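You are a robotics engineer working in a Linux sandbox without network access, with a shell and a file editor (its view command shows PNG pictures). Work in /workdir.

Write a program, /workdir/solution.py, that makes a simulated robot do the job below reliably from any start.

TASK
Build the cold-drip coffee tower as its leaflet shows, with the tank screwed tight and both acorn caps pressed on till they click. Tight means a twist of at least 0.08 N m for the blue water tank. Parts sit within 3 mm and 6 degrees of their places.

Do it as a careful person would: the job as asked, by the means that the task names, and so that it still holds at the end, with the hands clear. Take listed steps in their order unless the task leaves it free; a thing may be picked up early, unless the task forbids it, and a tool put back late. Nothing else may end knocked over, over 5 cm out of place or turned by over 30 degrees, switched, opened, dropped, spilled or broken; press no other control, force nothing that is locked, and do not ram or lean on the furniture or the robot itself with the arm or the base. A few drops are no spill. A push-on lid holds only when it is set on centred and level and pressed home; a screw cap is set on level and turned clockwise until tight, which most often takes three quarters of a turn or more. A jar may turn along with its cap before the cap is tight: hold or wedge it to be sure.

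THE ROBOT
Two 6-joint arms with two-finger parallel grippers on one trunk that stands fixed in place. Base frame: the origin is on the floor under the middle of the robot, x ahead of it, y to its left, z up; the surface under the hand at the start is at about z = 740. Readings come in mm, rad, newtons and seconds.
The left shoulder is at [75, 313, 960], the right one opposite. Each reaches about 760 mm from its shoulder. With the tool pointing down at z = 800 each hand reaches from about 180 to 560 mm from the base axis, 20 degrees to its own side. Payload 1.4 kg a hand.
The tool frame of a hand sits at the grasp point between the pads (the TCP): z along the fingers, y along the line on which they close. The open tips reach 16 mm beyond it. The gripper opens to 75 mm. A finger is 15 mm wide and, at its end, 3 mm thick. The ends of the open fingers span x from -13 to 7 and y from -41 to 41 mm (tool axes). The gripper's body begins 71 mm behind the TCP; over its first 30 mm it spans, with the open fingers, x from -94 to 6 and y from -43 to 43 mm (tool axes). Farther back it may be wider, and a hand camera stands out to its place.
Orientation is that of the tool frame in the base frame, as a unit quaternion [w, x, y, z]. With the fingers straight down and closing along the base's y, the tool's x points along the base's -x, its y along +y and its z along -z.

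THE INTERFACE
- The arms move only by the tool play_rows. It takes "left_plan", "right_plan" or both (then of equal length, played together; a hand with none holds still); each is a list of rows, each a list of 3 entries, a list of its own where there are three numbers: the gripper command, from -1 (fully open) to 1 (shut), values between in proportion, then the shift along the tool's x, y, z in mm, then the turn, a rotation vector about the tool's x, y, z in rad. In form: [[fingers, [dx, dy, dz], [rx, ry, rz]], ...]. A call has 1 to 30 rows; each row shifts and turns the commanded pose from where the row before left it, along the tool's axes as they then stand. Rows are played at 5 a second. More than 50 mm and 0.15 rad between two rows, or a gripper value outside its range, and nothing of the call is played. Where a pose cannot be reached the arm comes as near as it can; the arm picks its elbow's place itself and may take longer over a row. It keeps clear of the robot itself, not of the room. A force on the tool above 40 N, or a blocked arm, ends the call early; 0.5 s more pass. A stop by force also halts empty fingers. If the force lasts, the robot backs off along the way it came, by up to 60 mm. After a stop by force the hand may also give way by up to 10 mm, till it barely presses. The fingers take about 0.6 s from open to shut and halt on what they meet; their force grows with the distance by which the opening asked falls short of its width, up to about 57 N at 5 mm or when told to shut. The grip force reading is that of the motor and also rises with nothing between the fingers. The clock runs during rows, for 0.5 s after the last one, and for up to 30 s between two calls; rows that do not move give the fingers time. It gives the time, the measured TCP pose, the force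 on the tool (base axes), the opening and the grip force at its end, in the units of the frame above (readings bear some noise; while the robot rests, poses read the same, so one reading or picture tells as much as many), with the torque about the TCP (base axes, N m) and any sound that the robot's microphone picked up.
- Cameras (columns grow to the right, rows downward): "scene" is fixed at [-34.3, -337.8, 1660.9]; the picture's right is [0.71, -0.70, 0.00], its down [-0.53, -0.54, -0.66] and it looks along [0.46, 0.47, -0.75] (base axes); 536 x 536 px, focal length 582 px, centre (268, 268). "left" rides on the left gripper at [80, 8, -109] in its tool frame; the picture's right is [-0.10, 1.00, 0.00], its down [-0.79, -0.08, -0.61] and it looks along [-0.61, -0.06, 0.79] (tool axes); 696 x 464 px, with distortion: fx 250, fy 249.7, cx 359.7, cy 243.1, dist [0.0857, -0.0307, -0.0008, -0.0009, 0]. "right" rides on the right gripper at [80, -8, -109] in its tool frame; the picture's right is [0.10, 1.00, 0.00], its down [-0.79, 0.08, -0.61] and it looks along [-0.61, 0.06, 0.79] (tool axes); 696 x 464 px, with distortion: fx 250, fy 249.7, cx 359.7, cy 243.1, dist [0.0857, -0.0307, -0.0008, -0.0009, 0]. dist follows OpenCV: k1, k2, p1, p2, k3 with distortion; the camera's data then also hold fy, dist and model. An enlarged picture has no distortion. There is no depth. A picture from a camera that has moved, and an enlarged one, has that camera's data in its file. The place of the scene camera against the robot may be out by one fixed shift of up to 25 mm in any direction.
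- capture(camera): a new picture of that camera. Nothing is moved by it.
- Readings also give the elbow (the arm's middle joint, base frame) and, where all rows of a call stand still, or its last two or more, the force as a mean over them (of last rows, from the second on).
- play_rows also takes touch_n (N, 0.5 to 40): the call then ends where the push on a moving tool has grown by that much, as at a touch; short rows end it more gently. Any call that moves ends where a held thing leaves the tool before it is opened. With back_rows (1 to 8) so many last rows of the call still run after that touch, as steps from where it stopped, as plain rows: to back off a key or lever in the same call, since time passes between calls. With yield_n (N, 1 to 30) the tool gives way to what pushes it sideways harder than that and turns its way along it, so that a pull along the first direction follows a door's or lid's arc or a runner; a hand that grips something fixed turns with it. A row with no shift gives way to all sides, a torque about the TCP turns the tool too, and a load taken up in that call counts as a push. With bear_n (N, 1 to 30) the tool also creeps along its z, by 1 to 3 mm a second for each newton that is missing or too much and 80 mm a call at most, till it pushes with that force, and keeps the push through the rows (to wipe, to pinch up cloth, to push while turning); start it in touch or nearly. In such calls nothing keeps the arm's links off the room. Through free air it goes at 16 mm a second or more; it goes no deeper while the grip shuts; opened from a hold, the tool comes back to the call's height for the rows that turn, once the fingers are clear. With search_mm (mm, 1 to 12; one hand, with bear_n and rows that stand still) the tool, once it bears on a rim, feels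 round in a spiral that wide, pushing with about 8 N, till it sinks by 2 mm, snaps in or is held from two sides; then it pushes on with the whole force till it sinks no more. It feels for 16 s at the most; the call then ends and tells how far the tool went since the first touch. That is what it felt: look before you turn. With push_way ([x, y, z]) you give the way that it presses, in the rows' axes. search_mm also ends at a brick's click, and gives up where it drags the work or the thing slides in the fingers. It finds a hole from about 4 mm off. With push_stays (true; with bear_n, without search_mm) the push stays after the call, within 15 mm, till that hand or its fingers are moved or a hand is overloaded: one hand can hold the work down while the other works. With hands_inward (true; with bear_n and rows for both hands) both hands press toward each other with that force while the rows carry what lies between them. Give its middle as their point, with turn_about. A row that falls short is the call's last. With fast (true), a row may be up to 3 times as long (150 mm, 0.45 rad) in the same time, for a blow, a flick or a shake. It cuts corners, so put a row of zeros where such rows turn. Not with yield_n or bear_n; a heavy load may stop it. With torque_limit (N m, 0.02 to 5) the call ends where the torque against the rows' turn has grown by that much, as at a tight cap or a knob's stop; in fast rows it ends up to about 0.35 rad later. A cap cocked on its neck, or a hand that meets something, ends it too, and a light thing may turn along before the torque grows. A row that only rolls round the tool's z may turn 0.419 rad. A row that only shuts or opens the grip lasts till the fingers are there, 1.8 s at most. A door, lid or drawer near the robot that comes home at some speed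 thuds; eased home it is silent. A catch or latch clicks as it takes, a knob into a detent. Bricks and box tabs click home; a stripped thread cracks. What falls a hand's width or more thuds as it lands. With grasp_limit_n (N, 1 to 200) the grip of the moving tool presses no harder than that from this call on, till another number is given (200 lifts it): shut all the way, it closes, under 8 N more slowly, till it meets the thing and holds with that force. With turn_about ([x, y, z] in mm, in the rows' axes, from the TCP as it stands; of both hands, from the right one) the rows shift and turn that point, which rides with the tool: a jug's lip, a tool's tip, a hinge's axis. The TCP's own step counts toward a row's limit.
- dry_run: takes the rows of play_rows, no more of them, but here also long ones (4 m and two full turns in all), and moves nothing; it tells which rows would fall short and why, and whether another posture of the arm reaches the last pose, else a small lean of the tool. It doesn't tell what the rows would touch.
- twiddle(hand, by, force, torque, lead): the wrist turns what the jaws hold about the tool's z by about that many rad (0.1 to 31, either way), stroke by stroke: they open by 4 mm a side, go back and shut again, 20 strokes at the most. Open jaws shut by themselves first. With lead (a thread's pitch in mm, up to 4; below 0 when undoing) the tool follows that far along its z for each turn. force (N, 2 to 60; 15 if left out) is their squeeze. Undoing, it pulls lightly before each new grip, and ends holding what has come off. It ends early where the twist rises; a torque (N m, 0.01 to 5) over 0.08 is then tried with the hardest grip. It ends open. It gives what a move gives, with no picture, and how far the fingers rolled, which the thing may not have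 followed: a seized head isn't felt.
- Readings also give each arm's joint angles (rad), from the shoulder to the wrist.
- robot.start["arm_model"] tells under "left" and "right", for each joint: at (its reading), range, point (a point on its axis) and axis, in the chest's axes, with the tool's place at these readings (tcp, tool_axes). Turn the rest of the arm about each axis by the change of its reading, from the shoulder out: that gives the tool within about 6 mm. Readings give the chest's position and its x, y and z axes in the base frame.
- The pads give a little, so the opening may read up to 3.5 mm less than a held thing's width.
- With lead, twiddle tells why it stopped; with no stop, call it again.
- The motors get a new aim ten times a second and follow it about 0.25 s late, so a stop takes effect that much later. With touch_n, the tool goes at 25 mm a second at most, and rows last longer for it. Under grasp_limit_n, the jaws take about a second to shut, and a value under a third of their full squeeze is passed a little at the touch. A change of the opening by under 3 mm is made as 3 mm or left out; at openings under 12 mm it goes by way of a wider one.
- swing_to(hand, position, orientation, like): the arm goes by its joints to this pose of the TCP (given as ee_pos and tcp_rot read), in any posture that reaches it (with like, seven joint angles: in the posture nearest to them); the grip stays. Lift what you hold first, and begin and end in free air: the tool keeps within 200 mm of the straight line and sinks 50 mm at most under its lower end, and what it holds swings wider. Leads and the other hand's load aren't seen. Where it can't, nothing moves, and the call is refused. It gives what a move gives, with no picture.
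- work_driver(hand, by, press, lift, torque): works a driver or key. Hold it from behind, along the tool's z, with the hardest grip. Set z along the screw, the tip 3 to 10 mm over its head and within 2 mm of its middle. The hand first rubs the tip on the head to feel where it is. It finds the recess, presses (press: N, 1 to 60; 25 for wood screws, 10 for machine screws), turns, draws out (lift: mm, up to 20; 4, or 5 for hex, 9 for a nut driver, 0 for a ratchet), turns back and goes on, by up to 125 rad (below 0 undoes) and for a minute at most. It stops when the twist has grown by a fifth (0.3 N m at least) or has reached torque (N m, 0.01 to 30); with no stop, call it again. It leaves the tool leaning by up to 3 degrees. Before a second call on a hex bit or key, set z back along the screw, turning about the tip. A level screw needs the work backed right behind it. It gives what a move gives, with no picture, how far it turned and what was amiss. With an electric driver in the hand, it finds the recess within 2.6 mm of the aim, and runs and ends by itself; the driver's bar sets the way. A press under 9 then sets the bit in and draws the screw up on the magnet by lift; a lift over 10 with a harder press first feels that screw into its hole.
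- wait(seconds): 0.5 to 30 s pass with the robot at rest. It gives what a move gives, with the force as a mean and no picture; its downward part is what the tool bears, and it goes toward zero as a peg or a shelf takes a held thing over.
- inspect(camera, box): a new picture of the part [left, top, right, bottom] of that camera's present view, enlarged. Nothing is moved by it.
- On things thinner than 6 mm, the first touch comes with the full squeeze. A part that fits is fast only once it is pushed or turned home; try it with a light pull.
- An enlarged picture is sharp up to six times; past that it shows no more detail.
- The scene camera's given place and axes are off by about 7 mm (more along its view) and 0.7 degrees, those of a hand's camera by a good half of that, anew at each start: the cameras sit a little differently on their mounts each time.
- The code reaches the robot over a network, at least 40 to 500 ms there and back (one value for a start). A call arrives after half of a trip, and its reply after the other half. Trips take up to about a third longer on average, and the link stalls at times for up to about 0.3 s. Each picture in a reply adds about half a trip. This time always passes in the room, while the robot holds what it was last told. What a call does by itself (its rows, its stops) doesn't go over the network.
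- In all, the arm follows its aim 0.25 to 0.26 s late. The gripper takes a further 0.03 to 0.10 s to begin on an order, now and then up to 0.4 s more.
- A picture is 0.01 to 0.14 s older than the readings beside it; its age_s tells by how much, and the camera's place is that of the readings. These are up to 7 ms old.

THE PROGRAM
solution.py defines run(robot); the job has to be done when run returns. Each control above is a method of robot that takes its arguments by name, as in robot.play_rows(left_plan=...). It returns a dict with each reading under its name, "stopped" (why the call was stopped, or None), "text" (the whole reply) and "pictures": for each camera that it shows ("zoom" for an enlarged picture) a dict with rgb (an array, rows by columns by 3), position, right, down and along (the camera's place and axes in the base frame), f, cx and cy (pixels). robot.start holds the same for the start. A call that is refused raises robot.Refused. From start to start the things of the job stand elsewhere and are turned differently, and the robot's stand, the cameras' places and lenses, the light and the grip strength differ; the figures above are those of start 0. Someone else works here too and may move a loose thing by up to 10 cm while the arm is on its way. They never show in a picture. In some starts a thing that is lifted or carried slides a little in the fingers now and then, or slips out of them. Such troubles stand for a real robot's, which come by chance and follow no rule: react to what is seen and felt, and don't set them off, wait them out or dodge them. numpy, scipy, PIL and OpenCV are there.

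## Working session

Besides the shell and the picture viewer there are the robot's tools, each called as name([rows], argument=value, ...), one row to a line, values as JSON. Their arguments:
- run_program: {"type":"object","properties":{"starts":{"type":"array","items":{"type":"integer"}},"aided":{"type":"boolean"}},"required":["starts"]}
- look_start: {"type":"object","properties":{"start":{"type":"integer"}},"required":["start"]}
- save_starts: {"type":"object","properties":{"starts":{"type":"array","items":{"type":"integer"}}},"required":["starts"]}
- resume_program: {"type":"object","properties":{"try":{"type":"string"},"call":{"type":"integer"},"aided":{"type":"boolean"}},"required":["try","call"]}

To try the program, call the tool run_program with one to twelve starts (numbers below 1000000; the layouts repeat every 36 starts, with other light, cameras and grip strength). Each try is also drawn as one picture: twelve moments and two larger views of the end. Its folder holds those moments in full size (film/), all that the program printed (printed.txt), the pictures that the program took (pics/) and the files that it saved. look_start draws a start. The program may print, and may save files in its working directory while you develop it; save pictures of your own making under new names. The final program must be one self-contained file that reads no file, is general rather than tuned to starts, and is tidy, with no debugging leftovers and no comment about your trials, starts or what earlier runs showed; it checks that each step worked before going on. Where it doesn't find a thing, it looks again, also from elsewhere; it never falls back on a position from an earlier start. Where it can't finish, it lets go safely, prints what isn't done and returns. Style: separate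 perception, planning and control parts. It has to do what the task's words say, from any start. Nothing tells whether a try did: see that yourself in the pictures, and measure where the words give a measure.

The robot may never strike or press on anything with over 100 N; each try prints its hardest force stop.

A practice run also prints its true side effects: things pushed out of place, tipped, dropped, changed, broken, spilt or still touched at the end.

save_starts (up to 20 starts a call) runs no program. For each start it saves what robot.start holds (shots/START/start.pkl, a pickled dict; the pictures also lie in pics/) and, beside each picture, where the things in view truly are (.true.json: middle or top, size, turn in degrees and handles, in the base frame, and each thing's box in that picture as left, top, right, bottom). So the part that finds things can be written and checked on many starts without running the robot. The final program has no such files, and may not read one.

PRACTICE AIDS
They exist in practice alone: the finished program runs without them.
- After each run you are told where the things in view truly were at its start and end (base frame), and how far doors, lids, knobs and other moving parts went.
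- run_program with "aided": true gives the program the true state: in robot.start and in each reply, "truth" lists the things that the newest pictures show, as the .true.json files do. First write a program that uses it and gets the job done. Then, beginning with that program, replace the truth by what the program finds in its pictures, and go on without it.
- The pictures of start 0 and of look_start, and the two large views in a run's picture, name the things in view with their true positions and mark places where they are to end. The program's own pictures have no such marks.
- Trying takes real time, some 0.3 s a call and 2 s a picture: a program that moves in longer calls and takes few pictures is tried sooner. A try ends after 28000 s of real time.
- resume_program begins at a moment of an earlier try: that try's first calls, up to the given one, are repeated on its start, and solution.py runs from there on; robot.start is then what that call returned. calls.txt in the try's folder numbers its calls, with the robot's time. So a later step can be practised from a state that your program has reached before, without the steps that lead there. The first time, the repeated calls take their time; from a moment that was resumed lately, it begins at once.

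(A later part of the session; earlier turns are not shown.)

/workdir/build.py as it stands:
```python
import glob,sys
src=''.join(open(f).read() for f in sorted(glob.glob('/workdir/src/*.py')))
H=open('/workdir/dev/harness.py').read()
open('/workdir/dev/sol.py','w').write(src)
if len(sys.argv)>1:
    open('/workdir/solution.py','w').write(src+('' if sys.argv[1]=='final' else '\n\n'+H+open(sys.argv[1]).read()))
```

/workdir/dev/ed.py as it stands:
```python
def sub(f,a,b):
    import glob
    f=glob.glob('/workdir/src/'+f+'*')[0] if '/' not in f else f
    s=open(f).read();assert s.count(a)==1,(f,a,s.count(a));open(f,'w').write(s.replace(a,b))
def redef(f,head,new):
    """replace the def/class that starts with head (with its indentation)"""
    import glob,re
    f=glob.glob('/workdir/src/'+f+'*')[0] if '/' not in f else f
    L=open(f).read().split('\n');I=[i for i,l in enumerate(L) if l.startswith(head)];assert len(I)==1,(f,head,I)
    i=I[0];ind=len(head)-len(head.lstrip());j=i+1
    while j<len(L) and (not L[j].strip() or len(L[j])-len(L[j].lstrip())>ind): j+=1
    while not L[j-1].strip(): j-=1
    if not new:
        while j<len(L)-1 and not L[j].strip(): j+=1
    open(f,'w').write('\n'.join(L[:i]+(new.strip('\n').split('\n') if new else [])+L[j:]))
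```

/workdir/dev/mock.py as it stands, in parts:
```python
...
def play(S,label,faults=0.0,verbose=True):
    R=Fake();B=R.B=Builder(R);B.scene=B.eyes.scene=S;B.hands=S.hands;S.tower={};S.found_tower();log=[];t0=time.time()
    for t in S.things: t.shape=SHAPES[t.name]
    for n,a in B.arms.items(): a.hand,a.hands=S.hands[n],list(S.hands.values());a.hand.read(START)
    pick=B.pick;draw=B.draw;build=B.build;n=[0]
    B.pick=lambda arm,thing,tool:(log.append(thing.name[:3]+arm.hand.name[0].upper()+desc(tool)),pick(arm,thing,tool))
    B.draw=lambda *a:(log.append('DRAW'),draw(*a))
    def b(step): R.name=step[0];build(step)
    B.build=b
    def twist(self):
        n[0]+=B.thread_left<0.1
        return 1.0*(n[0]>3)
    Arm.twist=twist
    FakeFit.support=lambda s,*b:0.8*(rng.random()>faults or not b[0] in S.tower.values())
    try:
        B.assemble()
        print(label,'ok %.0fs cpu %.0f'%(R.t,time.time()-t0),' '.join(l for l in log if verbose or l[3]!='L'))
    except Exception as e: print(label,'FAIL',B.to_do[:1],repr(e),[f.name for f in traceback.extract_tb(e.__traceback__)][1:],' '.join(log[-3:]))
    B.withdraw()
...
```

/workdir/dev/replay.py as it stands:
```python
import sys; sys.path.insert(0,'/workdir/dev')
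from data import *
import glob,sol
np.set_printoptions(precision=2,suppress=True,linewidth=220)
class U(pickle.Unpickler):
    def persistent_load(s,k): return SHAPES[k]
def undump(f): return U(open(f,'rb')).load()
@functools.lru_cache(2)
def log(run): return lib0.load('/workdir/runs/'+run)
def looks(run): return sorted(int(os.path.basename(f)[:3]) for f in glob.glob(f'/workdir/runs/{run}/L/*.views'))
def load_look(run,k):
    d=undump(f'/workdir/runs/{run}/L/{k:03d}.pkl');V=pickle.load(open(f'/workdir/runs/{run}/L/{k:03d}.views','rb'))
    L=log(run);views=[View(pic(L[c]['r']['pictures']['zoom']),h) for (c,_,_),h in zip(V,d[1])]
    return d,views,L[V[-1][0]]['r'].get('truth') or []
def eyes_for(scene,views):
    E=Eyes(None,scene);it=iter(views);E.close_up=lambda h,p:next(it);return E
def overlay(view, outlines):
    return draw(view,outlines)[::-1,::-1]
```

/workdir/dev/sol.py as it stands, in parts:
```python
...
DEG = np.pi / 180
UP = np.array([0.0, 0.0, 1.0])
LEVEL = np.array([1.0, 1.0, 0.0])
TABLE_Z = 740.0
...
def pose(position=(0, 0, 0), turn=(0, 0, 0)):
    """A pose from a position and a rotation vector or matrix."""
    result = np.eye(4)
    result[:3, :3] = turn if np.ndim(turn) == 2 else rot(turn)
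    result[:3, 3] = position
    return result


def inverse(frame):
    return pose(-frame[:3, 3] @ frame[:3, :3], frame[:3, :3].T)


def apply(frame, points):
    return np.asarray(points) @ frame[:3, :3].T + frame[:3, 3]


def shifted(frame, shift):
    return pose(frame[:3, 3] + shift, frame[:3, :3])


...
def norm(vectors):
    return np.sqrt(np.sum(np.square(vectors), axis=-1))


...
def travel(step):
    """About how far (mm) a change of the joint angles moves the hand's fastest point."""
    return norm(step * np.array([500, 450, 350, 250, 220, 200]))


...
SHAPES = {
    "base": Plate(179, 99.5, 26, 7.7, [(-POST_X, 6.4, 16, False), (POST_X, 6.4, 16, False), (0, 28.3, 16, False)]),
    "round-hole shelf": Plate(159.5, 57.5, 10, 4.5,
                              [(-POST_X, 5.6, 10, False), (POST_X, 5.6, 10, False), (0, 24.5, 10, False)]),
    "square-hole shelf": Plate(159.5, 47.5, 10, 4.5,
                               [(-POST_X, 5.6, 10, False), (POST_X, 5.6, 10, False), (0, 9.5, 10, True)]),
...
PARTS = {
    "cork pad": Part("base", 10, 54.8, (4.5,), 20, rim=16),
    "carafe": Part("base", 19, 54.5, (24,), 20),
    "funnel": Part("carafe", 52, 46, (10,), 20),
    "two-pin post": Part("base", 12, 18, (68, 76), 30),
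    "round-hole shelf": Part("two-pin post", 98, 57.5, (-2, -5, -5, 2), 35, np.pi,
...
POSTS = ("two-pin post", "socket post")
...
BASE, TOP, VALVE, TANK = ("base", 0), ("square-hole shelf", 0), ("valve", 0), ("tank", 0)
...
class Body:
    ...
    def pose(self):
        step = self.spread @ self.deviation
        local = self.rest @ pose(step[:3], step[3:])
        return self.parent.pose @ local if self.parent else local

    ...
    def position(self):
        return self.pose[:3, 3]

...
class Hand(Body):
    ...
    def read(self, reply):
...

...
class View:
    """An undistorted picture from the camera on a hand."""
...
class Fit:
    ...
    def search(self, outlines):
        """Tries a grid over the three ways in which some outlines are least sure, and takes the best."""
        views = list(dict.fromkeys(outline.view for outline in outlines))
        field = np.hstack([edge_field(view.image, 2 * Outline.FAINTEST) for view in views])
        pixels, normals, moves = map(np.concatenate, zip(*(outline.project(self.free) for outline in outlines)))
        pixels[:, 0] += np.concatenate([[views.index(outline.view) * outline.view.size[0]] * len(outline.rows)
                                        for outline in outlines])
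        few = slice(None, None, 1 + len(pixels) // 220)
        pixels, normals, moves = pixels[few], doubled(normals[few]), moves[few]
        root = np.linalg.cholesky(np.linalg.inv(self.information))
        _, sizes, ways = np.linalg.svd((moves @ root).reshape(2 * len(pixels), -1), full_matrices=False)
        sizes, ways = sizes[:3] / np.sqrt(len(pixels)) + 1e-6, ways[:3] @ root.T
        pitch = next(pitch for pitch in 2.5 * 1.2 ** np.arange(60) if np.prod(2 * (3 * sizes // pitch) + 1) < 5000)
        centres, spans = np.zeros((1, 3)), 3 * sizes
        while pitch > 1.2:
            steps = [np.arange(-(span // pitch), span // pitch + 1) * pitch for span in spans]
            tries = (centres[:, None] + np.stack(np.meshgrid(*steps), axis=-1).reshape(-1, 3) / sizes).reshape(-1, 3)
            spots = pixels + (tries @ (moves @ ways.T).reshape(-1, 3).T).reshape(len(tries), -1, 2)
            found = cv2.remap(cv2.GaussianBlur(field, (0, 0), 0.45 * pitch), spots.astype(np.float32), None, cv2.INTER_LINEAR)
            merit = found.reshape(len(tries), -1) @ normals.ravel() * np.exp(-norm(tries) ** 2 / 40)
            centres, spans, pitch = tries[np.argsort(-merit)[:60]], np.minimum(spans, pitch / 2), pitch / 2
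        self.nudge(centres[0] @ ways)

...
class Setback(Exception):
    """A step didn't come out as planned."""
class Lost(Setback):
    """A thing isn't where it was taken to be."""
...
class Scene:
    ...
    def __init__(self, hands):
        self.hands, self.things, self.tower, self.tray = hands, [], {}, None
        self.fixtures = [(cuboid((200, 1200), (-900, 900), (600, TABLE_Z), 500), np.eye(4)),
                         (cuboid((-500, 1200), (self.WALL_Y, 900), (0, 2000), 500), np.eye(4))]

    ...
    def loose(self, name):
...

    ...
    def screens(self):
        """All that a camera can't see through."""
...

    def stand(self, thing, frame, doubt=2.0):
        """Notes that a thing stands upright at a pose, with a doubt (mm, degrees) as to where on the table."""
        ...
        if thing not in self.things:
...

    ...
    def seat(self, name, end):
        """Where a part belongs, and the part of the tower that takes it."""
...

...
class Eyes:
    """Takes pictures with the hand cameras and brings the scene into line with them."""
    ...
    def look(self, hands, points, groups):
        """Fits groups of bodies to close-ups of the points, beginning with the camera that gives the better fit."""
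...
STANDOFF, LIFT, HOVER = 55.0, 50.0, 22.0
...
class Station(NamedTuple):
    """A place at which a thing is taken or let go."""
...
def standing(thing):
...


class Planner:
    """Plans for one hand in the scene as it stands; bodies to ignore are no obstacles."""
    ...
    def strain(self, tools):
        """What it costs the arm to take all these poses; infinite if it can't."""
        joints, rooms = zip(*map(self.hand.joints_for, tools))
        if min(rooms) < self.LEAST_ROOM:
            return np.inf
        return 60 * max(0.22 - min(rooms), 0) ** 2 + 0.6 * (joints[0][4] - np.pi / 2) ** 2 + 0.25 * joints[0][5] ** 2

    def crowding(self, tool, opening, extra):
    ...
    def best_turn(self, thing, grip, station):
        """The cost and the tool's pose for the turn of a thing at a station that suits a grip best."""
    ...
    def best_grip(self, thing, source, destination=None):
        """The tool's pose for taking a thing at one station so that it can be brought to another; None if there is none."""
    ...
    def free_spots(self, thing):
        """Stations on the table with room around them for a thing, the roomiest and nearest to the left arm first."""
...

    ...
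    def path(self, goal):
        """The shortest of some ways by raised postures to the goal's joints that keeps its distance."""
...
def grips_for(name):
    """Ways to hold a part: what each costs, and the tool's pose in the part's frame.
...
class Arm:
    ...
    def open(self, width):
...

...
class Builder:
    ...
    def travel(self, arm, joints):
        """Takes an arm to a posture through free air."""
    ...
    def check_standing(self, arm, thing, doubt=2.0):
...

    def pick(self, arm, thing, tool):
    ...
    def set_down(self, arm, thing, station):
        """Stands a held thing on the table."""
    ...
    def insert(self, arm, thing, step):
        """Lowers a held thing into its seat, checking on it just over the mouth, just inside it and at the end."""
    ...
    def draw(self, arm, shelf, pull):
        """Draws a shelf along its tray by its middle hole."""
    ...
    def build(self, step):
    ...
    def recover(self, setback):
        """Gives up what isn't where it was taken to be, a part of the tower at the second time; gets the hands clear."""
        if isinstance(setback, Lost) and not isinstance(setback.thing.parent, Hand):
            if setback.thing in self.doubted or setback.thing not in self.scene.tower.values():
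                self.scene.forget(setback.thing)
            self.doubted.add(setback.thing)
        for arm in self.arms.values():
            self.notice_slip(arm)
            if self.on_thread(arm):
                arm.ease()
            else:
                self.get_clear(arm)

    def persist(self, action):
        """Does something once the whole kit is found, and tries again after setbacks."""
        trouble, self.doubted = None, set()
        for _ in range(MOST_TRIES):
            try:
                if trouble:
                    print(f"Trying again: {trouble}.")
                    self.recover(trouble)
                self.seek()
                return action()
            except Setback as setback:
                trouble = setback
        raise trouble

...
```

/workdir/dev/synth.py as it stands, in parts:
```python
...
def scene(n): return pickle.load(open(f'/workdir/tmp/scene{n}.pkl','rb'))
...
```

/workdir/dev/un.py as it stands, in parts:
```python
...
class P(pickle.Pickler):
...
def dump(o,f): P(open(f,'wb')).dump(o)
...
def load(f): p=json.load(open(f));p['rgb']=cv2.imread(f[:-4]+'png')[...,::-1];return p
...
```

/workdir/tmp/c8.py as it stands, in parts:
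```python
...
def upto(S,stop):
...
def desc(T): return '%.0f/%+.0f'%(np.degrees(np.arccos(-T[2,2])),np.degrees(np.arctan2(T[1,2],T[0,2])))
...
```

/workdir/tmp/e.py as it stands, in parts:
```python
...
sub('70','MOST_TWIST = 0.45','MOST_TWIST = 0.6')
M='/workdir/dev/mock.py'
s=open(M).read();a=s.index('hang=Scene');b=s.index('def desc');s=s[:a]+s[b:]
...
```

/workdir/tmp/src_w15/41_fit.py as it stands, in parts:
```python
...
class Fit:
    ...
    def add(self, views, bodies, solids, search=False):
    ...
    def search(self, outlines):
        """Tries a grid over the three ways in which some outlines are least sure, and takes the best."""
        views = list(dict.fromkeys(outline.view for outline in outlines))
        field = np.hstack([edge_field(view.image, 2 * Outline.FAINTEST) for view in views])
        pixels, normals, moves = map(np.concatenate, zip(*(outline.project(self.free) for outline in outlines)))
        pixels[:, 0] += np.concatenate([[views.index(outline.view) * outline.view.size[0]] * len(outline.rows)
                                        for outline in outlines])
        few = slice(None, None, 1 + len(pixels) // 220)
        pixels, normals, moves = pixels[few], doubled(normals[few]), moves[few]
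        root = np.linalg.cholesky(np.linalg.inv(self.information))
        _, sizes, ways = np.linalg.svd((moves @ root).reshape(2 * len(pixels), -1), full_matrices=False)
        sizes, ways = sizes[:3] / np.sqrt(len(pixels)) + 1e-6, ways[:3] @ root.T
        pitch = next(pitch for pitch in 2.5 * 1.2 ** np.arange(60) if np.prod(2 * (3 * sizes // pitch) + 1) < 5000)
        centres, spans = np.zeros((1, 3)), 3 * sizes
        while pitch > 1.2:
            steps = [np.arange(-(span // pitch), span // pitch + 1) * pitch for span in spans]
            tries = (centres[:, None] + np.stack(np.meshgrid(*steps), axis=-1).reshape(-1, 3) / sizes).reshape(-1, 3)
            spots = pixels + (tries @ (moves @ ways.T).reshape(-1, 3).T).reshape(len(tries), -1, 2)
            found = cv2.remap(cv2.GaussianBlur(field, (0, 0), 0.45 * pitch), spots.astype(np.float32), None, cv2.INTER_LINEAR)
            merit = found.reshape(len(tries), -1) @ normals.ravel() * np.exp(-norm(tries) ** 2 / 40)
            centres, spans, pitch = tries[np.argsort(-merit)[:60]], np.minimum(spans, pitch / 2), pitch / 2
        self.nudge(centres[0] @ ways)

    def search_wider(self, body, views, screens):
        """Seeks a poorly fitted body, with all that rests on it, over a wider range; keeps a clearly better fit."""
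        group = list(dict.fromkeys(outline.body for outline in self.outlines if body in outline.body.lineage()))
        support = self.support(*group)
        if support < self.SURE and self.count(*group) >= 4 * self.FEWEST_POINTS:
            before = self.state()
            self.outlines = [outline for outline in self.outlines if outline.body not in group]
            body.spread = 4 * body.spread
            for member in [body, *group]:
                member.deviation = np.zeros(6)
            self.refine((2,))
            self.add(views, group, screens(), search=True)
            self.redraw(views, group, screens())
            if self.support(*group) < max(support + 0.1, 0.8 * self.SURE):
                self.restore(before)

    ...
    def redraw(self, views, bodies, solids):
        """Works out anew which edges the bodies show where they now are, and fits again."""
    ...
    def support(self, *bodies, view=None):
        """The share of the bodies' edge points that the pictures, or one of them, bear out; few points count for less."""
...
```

```bash
cd /workdir && cat > tmp/c14.py <<'E'
import sys; sys.path.insert(0,'/workdir/tmp')
from c8 import *
S=pickle.load(open('tmp/scene%s.pkl'%sys.argv[1],'rb'));upto(S,TOP);t=S.loose(TOP[0])[0];part=PARTS[TOP[0]]
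st=Station(S.seat(*TOP)[0], part.depth + HOVER, part.period, True, part.swing);h=S.hands['left'];P=Planner(S,h,[t,S.hands['right']])
ne=min(apply(S.tray, [(0, 63, 12), (0, -63, 12)]), key=lambda end: end[0])
for c,g in grips_for(t.name):
    o=[]
    for s in (standing(t),Station(pose(ne,t.pose[:3,:3]),LIFT,np.pi),st):
        k,tool=P.best_turn(t,g,s);o.append('-' if tool is None else '%s %.1f'%(desc(tool),k))
    print(desc(g),'%+.0f'%g[1,3],o)
E
python3 tmp/c14.py 28
```

```text
21/-70 +21 ['21/+15 0.3', '21/+15 0.2', '-']
31/-76 +22 ['31/+9 1.2', '31/+9 0.3', '-']
7/+0 +17 ['-', '7/+85 0.3', '-']
15/-61 +20 ['15/+24 1.0', '15/+24 0.2', '-']
21/+70 -21 ['-', '-', '21/-4 0.3']
31/+76 -22 ['-', '-', '31/+2 0.3']
7/+0 -17 ['-', '7/+85 0.5', '-']
15/+61 -20 ['-', '-', '15/-13 0.7']
24/-54 +21 ['24/+31 0.3', '24/+31 0.3', '-']
33/-63 +23 ['33/+22 1.2', '33/+22 0.3', '-']
14/+0 +17 ['-', '14/+85 0.3', '-']
19/-42 +20 ['19/+43 0.5', '19/+43 0.3', '-']
24/+54 -21 ['-', '-', '24/-21 0.3']
33/+63 -23 ['-', '-', '33/-11 0.3']
14/+0 -17 ['-', '14/+85 0.3', '-']
19/+42 -20 ['-', '-', '19/-32 0.3']
29/-42 +21 ['29/+43 0.4', '29/+43 0.3', '-']
36/-52 +23 ['36/+33 1.2', '36/+33 0.3', '-']
21/+0 +17 ['-', '21/+85 0.4', '-']
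25/-30 +20 ['25/+55 0.4', '25/+55 0.3', '-']
29/+42 -21 ['-', '-', '29/-33 0.3']
36/+52 -23 ['-', '-', '36/-22 0.3']
21/+0 -17 ['-', '21/+85 0.4', '-']
25/+30 -20 ['-', '-', '25/-44 0.3']
```

```bash
cd /workdir && cat dev/t1.py; sed -n 30,75p dev/harness.py | cut -c1-260
```

```text
_run = run
def run(robot):
    real = sys.stdout; sys.stdout = open('out.txt', 'w', buffering=1); os.makedirs('L', exist_ok=True)
    robot = Rec(robot); _run(robot)
    print(*[l[:110] for l in open('out.txt').read().split('\n') if l.startswith(('Trying', 'Stopped', 'Not done', 'The tower'))][-4:], sep='\n', file=real)
            if isinstance(o, (Lathe, Plate)): return next((k for k, v in SHAPES.items() if v is o), None)
    with open(name, 'wb') as f: P(f).dump(obj)
def undump(name):
    class U(pickle.Unpickler):
        def persistent_load(s, k): return SHAPES[k]
        def find_class(s, m, n): return globals()[n] if m == 'sol' else super().find_class(m, n)
    return U(open(name, 'rb')).load()
def wrap(cls, name):
    def deco(f):
        old = getattr(cls, name); setattr(cls, name, lambda *a, **k: f(old, *a, **k))
    return deco
@wrap(Eyes, 'close_up')
def _(old, self, *a, **k):
    v = old(self, *a, **k); DEV.setdefault('views', []).append((v, DEV['calls'])); return v
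@wrap(Eyes, 'look')
def _(old, self, hands, points, groups, *a, **k):
    DEV['n'] += 1; DEV['views'] = []; t = time.process_time(); thing = groups[-1][-1]; before = thing.pose
    dump((self.scene, hands, points, groups), 'L/%03d.pkl' % DEV['n'])
    fit = old(self, hands, points, groups, *a, **k)
    line = '  look %d c%d t%.0f cpu%.1f %s sup %.2f moved %s' % (DEV['n'], DEV['calls'], DEV['t'], time.process_time() - t, thing.name[:7], fit.support(thing), np.r_[thing.position - before[:3, 3], rotvec(thing.pose @ inverse(before)) / DEG])
    if len(groups) > 1:
        line += ' tower ' + ' '.join('%d' % (100 * fit.support(b)) for b in groups[0])
        if DEV.get('step'): line += ' off seat %s tilt %.1f' % (thing.position - self.scene.seat(*DEV['step'])[0][:3, 3], tilt_of(thing.pose) / DEG) + (' yaw %.1f' % (wrapped(yaw_of(thing.pose) - yaw_of(self.scene.seat(*VALVE)[0]), np.pi / 2) / DEG) if thing.n
    line += ' hand ' + ' '.join('%.1f' % norm(h.deviation) for h in hands)
    print(line)
    cv2.imwrite('L/%03d.jpg' % DEV['n'], np.hstack([cv2.resize(overlay(v, fit.outlines), (696, 464)) for v, _ in DEV['views']]))
    pickle.dump([(c, v.nominal_focal, v.centre) for v, c in DEV['views']], open('L/%03d.views' % DEV['n'], 'wb'))
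    return fit
@wrap(Arm, 'steer')
def _(old, self, tool, point, *a, **k):
    c = DEV['calls']; r = old(self, tool, point, *a, **k)
    print('   steer', DEV['calls'] - c, r, apply(self.hand.pose, point) - apply(tool, point), 'rot', rotvec(self.hand.pose @ inverse(tool)) / DEG); return r
@wrap(Arm, 'lower')
def _(old, self, tool, point, *a, **k):
    c = DEV['calls']; DEV['trail'] = []; r = old(self, tool, point, *a, **k)
    print('   lower', DEV['calls'] - c, r, ' '.join('%.1f,%.1f,%.1f' % tuple(-m) for m in DEV['trail'] + [self.miss(tool, point)]), 'rot', rotvec(self.hand.pose @ inverse(tool)) / DEG); return r
@wrap(Arm, 'correction')
def _(old, self, shift, point, tool):
    DEV.setdefault('trail', []).append(self.miss(tool, point)); return old(self, shift, point, tool)
@wrap(Builder, 'stroke')
def _(old, self, arm, tank, valve):
    DEV['tw'] = []; DEV['trail'] = []; h = self.scene.height(tank, TANK); head = lambda: (heading_of(arm.hand.pose) - bearing(arm.hand.name, tank.position)) / DEG; h0 = head(); r = None
    try: r = old(self, arm, tank, valve); return r
    finally: print('   twists c%d height %.2f head %.0f..%.0f' % (DEV['calls'], h, h0, head()), *DEV['tw'], r, *self.sounds, '\n    off', ' '.join('%.1f,%.1f,%.1f' % tuple(-m) for m in DEV['trail']))
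@wrap(Builder, 'wind')
def _(old, self, arm):
```

```bash
cd /workdir && python3 - <<'E'
import sys; sys.path.insert(0,'dev')
from ed import *
redef('70','    def relay','''
    def relay(self, thing, step):
        """Brings a thing to where the left hand can take it in a grip that suits its seat."""
        name, end = step
        if name in POSTS and end > 0:
            self.build((name, -end))
            post = self.scene.tower.pop((name, -end))
            return self.scene.stand(post, post.pose)
        for arm in reversed(self.arms.values()) if name not in POSTS else []:
            planner = self.planner(arm, thing)
            for station in planner.free_spots(thing)[:40] if planner.best_grip(thing, standing(thing)) is not None else []:
                tool = planner.best_grip(thing, standing(thing), station)
                if tool is not None:
                    self.pick(arm, thing, tool)
                    return self.set_down(arm, thing, station)
        near_end = min(apply(self.scene.tray, [(0, 63, 12), (0, -63, 12)]), key=lambda end: end[0])
        if step == TOP and thing.position[2] > TABLE_Z + 6 and norm(near_end - thing.position) > 30:
            return self.draw(self.arms["left"], thing, (near_end - thing.position) * LEVEL)
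        raise Setback(f"the {name} is out of reach")
''')
E
(echo "STEPS[:] = [s for s in STEPS if 'post' in s[0] or 'shelf' in s[0]]"; cat dev/t1.py) > dev/t15.py; python3 build.py dev/t15.py
python3 dev/synth.py 25 28 | cut -c1-300
```

```text
25 b533,228,116 r688,-73,90 ok 813s cpu 36 corL15/+24 carL15/+36 funL15/+24 twoL60/-29 twoL70/-41 rouL15/+86 colL20/+0 cupL20/-12 filL25/-24 disL20/-36 socR65/+19 socL35/-16 socR65/+19 squL19/+43 squL19/+42 acoL25/-48 acoL35/-48 valL30/-33 tanL45/-36 lidL40/-60
28 b499,220,105 r595,-49,95 ok 773s cpu 30 corL35/+72 carL10/+36 funL10/+12 twoL40/-24 twoL45/-36 rouL15/+85 colL15/+0 cupL15/-12 filL20/-24 disL20/-36 socL50/-36 socL65/-12 squL19/+43 squL19/+90 acoL20/-48 acoL35/-48 valL25/-15 tanL40/-36 lidL35/-48
```

```bash
cd /workdir && cat dev/relook.py | cut -c1-330; cat dev/bench.py | cut -c1-330 | head -40
```

```text
import sys,re,os,glob; sys.path.insert(0,'/workdir/dev')
exec(open('/workdir/dev/sol.py').read()); exec(open('/workdir/dev/harness.py').read())
def load_look(run,n):
    d='/workdir/runs/'+run;L=lib0.load(d);scene,hands,points,groups=undump(d+'/L/%03d.pkl'%n);views=[]
    for h,(c,f,_) in zip(hands,pickle.load(open(d+'/L/%03d.views'%n,'rb'))):
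        p=L[c]['r']['pictures']['zoom'];views.append(View(dict(p,rgb=cv2.imread(p['file'])[...,::-1]),h))
    return scene,hands,groups,views,L
if __name__=='__main__':
    scene,hands,groups,views,L=load_look(sys.argv[1],int(sys.argv[2]));ims=[]
    for v in views:
        im=np.ascontiguousarray(overlay(v,[o for o in (Outline(v,b,[]) for b in scene.things) if len(o.rows)>3])[::-1,::-1])
        for sh,f in scene.fixtures[3:6]:
            for p in apply(inverse(v.camera)@f,list(itertools.product(*zip(sh.low,sh.high)))):
                if p[2]>20: cv2.circle(im,tuple(int(a) for a in p[:2]/p[2]*v.focal+v.centre),2,(255,0,0),-1)
        ims.append(im[::-1,::-1])
    cv2.imwrite('/workdir/tmp/relook.png',np.hstack(ims))
from replay import *
import collections
S=collections.defaultdict(list)
for run in sys.argv[1:]:
    for k in looks(run):
        (scene,hands,points,groups,*_),views,truth=load_look(run,k)
        if len(groups)>1: scene.straighten()
        t=time.process_time();fit=eyes_for(scene,views).look(hands,points,groups);t=time.process_time()-t
        thing=groups[-1][-1];kind='tower' if len(groups)>1 else 'held' if isinstance(thing.parent,Hand) else 'stand'
        S[thing.name,kind].append(fit.support(thing));bad=[];E=[]
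        for b in sum(groups,[]):
            c=apply(b.pose,(0,0,b.shape.height/2));T=[np.array(x['centre']) for x in truth if x['name']==TRUE.get(b.name,b.name)]
            e=min((c-x for x in T),key=norm) if T else None
            if fit.count(b)>=32:
                if e is not None and norm(e)<40: E.append((b,e))
                if fit.support(b)<0.4 and not b.shape.clear and b.name not in('cork pad','filter') or b is thing and fit.support(b)<0.5: bad.append('%s %d/%.2f'%(b.name[:6],fit.count(b),fit.support(b)))
        if len(E)>1:
            m=np.median([e for _,e in E],axis=0);bad+=['%s off %s %.2f'%(b.name[:6],(e-m).round(1),fit.support(b)) for b,e in E if norm(e-m)>1.7]
        if bad or t>2.5: print(run,k,kind,thing.name[:6],'%.1fs'%t,bad)
for kind in ('stand','held','tower'): print(kind,' '.join('%s %.2f'%(k[0][:4],min(v)) for k,v in S.items() if k[1]==kind))
```

```bash
cd /workdir && cat > dev/stands.py <<'E'
import sys,re,os,glob; sys.path.insert(0,'/workdir/dev')
os.environ['OPENBLAS_NUM_THREADS']='1'
exec(open('/workdir/dev/sol.py').read())
import pickle,time,lib0,io
cv2.setNumThreads(1)
class U(pickle.Unpickler):
    def persistent_load(s, k): return SHAPES[k]
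    def find_class(s, m, n): return globals()[n] if n in globals() and not m.startswith(('numpy','scipy')) else super().find_class(m, n)
def cases(pattern,want):
    out=[]
    for d in sorted(glob.glob('/workdir/runs/'+pattern)):
        L=None
        for m in re.finditer(r'look (\d+) c\d+ t\d+ cpu\S+ (.*?) sup (\S+) (.*)',open(d+'/out.txt').read()):
            if not want(m): continue
            f=d+'/L/%03d'%int(m.group(1));L=L or lib0.load(d)
            out.append((f,[L[c]['r']['pictures']['zoom'] for c,_,_ in pickle.load(open(f+'.views','rb'))]))
    return out
def state(case):
    scene,hands,points,groups=U(open(case[0]+'.pkl','rb')).load()
    V={h.name:View(dict(p,rgb=cv2.imread(p['file'])[...,::-1]),h) for h,p in zip(hands,case[1])};E=Eyes(None,scene);E.close_up=lambda h,p:V[h.name]
    return scene,hands,groups,E
if __name__=='__main__':
    if not os.path.exists('/workdir/tmp/stands.pkl'):
        C=[]
        for c in cases('098*',lambda m:'tower' not in m.group(4) and float(m.group(3))>0.5):
            scene,hands,groups,E=state(c);t=groups[0][0]
            if len(hands)==1 and t.parent is None:
                E.look(hands,None,groups);C.append((c,t.name,inverse(hands[0].pose)@t.pose))
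        pickle.dump(C,open('/workdir/tmp/stands.pkl','wb'))
    C=pickle.load(open('/workdir/tmp/stands.pkl','rb'));R={};t0=time.process_time()
    if len(sys.argv)>1: exec(open(sys.argv[1]).read())
    for i,(c,name,ref) in enumerate(C):
        for mode in ('z','z2','yaw','yaw2') if 'shelf' in name else ('z',)*(i%2):
            rng=np.random.default_rng([i,len(mode)]);scene,hands,groups,E=state(c);t,h=groups[0][0],hands[0]
            B=Builder.__new__(Builder);B.scene,B.eyes=scene,E;arm=type('A',(),dict(hand=h))
            if mode[0]=='z': h.stand=shifted(h.stand,[*rng.normal(0,3,2),rng.choice([-1,1])*rng.uniform(4,8)]);doubt=2
            else: scene.stand(t,t.pose@pose([rng.normal(0,3),rng.normal(0,8),0],rng.uniform(-17,17)*DEG*UP));doubt=8
            try: B.check_standing(arm,t,doubt);ok=True
            except Lost: ok=False
            e=norm((inverse(h.pose)@t.pose-ref)[:3,3]);k=('shelf' if 'shelf' in name else 'round')+mode[0]
            R.setdefault(k,[]).append(0 if ok and e<1.5 else 1 if ok and e<3 else 2 if ok else 3)
    print(sys.argv[1:],{k:np.bincount(v,minlength=4).tolist() for k,v in R.items()},'good/fair/wrong/lost cpu %.0f'%(time.process_time()-t0))
E
time python3 dev/stands.py
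```

```text
[] {'roundz': [46, 16, 14, 3], 'shelfz': [4, 2, 7, 41], 'shelfy': [45, 3, 2, 4]} good/fair/wrong/lost cpu 36
real	1m11.465s
user	1m6.863s
sys	0m2.596s
```

```bash
cd /workdir && python3 - <<'E'
s=open('src/41_fit.py').read()
v4=s.replace('sizes[:3] /','sizes[:4] /').replace('ways[:3] @','ways[:4] @').replace('np.zeros((1, 3)), 3 * sizes','np.zeros((1, 4)), 3 * sizes').replace('reshape(-1, 3)','reshape(-1, 4)')
rep=lambda s:s.replace('''            self.add(views, group, screens(), search=True)
            self.redraw(views, group, screens())
''','''            others, information = self.outlines, self.information
            for _ in range(2):
                self.outlines, self.information = others, information * (1 + 3 * _)
                self.add(views, group, screens(), search=True)
            self.redraw(views, group, screens())
''')
z='''
def cs(self, arm, thing, doubt=2.0):
        self.scene.stand(thing, thing.pose, doubt); thing.spread[2,2]=%s
        fit = self.eyes.look([arm.hand], apply(thing.pose, thing.shape.skin), [[thing]])
        if fit.support(thing) < 0.5:
            raise Lost(thing)
Builder.check_standing=cs
'''
open('tmp/va.py','w').write(s+z%1);open('tmp/vb.py','w').write(v4+z%1);open('tmp/vc.py','w').write(rep(s)+z%1);open('tmp/vd.py','w').write(rep(v4)+z%1)
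E
(python3 dev/stands.py tmp/va.py; python3 dev/stands.py tmp/vb.py) & (python3 dev/stands.py tmp/vc.py; python3 dev/stands.py tmp/vd.py); wait
```

```text
['tmp/va.py'] {'roundz': [60, 9, 10, 0], 'shelfz': [5, 3, 11, 35], 'shelfy': [45, 3, 2, 4]} good/fair/wrong/lost cpu 35
['tmp/vc.py'] {'roundz': [60, 9, 10, 0], 'shelfz': [9, 5, 12, 28], 'shelfy': [48, 3, 2, 1]} good/fair/wrong/lost cpu 42
['tmp/vb.py'] {'roundz': [60, 9, 10, 0], 'shelfz': [43, 8, 3, 0], 'shelfy': [47, 2, 0, 5]} good/fair/wrong/lost cpu 40
['tmp/vd.py'] {'roundz': [60, 9, 10, 0], 'shelfz': [43, 8, 3, 0], 'shelfy': [51, 2, 0, 1]} good/fair/wrong/lost cpu 43
```

```bash
cd /workdir && sed 's/spread\[2,2\]=1/spread[2,2]=0.5/' tmp/vd.py > tmp/ve.py; cat > dev/towers.py <<'E'
exec(open('/workdir/dev/stands.py').read().split("if __name__")[0])
C=cases('098*',lambda m:int(m.group(1))%7==0)
if sys.argv[1]!='-': exec(open(sys.argv[1]).read())
R={};t0=time.process_time()
for c in C:
    scene,hands,groups,E=state(c);fit=E.look(hands,None,groups);t=groups[-1][-1]
    R[c[0]]=(t.name,fit.support(t),fit.support(*groups[0]),t.position-(groups[0][-1].position if len(groups)>1 else hands[0].position))
print(len(R),'cpu %.0f'%(time.process_time()-t0));pickle.dump(R,open(sys.argv[2],'wb'))
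E
(python3 dev/stands.py tmp/ve.py; python3 dev/towers.py - tmp/r0.pkl) & python3 dev/towers.py tmp/ve.py tmp/r1.pkl; wait; cat > tmp/cmp.py <<'E'
import pickle,numpy as np
A,B=(pickle.load(open(f'/workdir/tmp/r{i}.pkl','rb')) for i in (0,1))
print(np.mean([a[1:3] for a in A.values()],0),np.mean([a[1:3] for a in B.values()],0))
for k in A:
    a,b=A[k],B[k]
    if abs(a[1]-b[1])>0.08 or abs(a[2]-b[2])>0.05 or np.linalg.norm(a[3]-b[3])>0.5: print(k[14:],a[0],np.round([*a[1:3],*b[1:3]],2),(a[3]-b[3]).round(1))
E
python3 tmp/cmp.py | head -30
```

```text
['tmp/ve.py'] {'roundz': [49, 16, 13, 1], 'shelfz': [38, 11, 5, 0], 'shelfy': [53, 0, 0, 1]} good/fair/wrong/lost cpu 39
263 cpu 381
263 cpu 439
[0.7728836  0.83075071] [0.77382138 0.8316166 ]
098_start72/L/175 square-hole shelf [0.59 0.59 0.71 0.71] [-3.   2.8  1.1]
098_start73/L/175 square-hole shelf [0.81 0.81 0.81 0.81] [-0.3  0.5  0.3]
098_start77/L/175 valve [0.67 0.88 0.67 0.79] [-0.  0.  0.]
098_start80/L/182 square-hole shelf [0.75 0.75 0.75 0.75] [ 0.4 -0.6 -0.4]
098_start84/L/084 socket post [0.69 0.73 0.72 0.73] [ 0.5  1.2 -0.1]
098_start85/L/049 collar [0.87 0.79 0.88 0.84] [-0.  0. -0.]
098_start89/L/168 square-hole shelf [0.6  0.6  0.62 0.62] [ 1.3 -1.2 -0.5]
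098_start89/L/182 square-hole shelf [0.61 0.61 0.67 0.67] [-0.5  0.3 -0.3]
```

```bash
cd /workdir && python3 - <<'E'
import sys; sys.path.insert(0,'dev')
from ed import *
sub('41','sizes[:3] /','sizes[:4] /');sub('41','ways[:3] @','ways[:4] @');sub('41','np.zeros((1, 3)), 3 * sizes','np.zeros((1, 4)), 3 * sizes')
sub('41','.reshape(-1, 3) / sizes).reshape(-1, 3)','.reshape(-1, 4) / sizes).reshape(-1, 4)');sub('41','.reshape(-1, 3).T','.reshape(-1, 4).T')
sub('41','the three ways','the four ways')
sub('41','''            self.add(views, group, screens(), search=True)
            self.redraw(views, group, screens())
''','''            others, information = self.outlines, self.information
            for narrowing in (1, 4):
                self.outlines, self.information = others, narrowing * information
                self.add(views, group, screens(), search=True)
            self.redraw(views, group, screens())
''')
sub('44','''hands, [], {}, None
''','''hands, [], {}, None
        self.setbacks = []  # for each setback of the step in hand, the joints that both arms had
''')
sub('50','''        """What it costs the arm to take all these poses; infinite if it can't."""''','''        """What it costs the arm to take all these poses, the more if it has had setbacks in them; infinite if it can't."""''')
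sub('50','''        return 60 * max(0.22 - min(rooms), 0) ** 2 + 0.6 * (joints[0][4] - np.pi / 2) ** 2 + 0.25 * joints[0][5] ** 2
''','''        wrist = 0.6 * (joints[0][4] - np.pi / 2) ** 2 + 0.25 * joints[0][5] ** 2
        setbacks = sum(travel(joints - postures[self.hand.name]).min() < 60 for postures in self.scene.setbacks)
        return 60 * max(0.22 - min(rooms), 0) ** 2 + wrist + 0.2 * setbacks ** 2
''')
sub('70','''gets the hands clear."""
''','''gets the hands clear."""
        self.scene.setbacks.append({name: hand.joints for name, hand in self.hands.items()})
''')
sub('70','trouble, self.doubted = None, set()','trouble, self.doubted, self.scene.setbacks = None, set(), []')
sub('/workdir/dev/mock.py','S.tower={};','S.tower={};S.setbacks=[];')
sub('/workdir/tmp/c8.py','S.tower={};','S.tower={};S.setbacks=[];')
E
python3 build.py dev/t15.py; python3 tmp/c7.py | cut -c1-60; python3 dev/mock.py 0.03 20 | cut -c1-300
```

```text
1 [0.61, 0.75, 0.75, 0.75] [-0.1  0.5  0.2 -0.1 -0.1  0. ] [
2 [0.84, 0.85, 0.84, 0.84] [-0.3  0.7  0.2 -0.5  0.1  0.1] [
4 [0.84, 0.84, 0.84, 0.84] [-0.4  0.8  0.2 -0.8  0.1 -0. ] [
1 [0.71, 0.76, 0.76, 0.76] [-0.2  0.5  0.2 -0.1 -0.1  0. ] [
2 [0.84, 0.84, 0.84, 0.84] [-0.4  0.7  0.2 -0.4  0.1  0.1] [
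4 [0.85, 0.85, 0.85, 0.85] [-0.6  0.8  0.2 -0.8  0.2 -0. ] [
Trying again: the base isn't where it should be.
Trying again: the base isn't where it should be.
Trying again: the tank isn't where it should be.
20 ok 1044s cpu 33 corL20/+36 carL10/+36 funL15/+24 twoL55/-17 twoL60/-29 rouL17/-41 colL15/+36 cupL20/-12 filL25/-24 disL20/-36 socL70/-41 socR55/+7 squL21/+5 acoL25/-36 acoL35/-48 valL30/-26 tanL45/-36 lidL40/-60
```

```bash
cd /workdir && ls && cat dev/t15.py | head -80 && wc -l src/* && cat build.py | head -60
```

```text
build.py
dev
mont.py
pics
runs
shots
solution.py
src
src_w8
start0
tmp
STEPS[:] = [s for s in STEPS if 'post' in s[0] or 'shelf' in s[0]]
_run = run
def run(robot):
    real = sys.stdout; sys.stdout = open('out.txt', 'w', buffering=1); os.makedirs('L', exist_ok=True)
    robot = Rec(robot); _run(robot)
    print(*[l[:110] for l in open('out.txt').read().split('\n') if l.startswith(('Trying', 'Stopped', 'Not done', 'The tower'))][-4:], sep='\n', file=real)
   167 src/10_geometry.py
   211 src/20_shapes.py
   121 src/30_kit.py
   163 src/40_perception.py
   181 src/41_fit.py
   148 src/42_calibration.py
    56 src/43_finder.py
   202 src/44_scene.py
   212 src/50_planning.py
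   166 src/60_control.py
   507 src/70_job.py
  2134 total
import glob,sys
src=''.join(open(f).read() for f in sorted(glob.glob('/workdir/src/*.py')))
H=open('/workdir/dev/harness.py').read()
open('/workdir/dev/sol.py','w').write(src)
if len(sys.argv)>1:
    open('/workdir/solution.py','w').write(src+('' if sys.argv[1]=='final' else '\n\n'+H+open(sys.argv[1]).read()))
```

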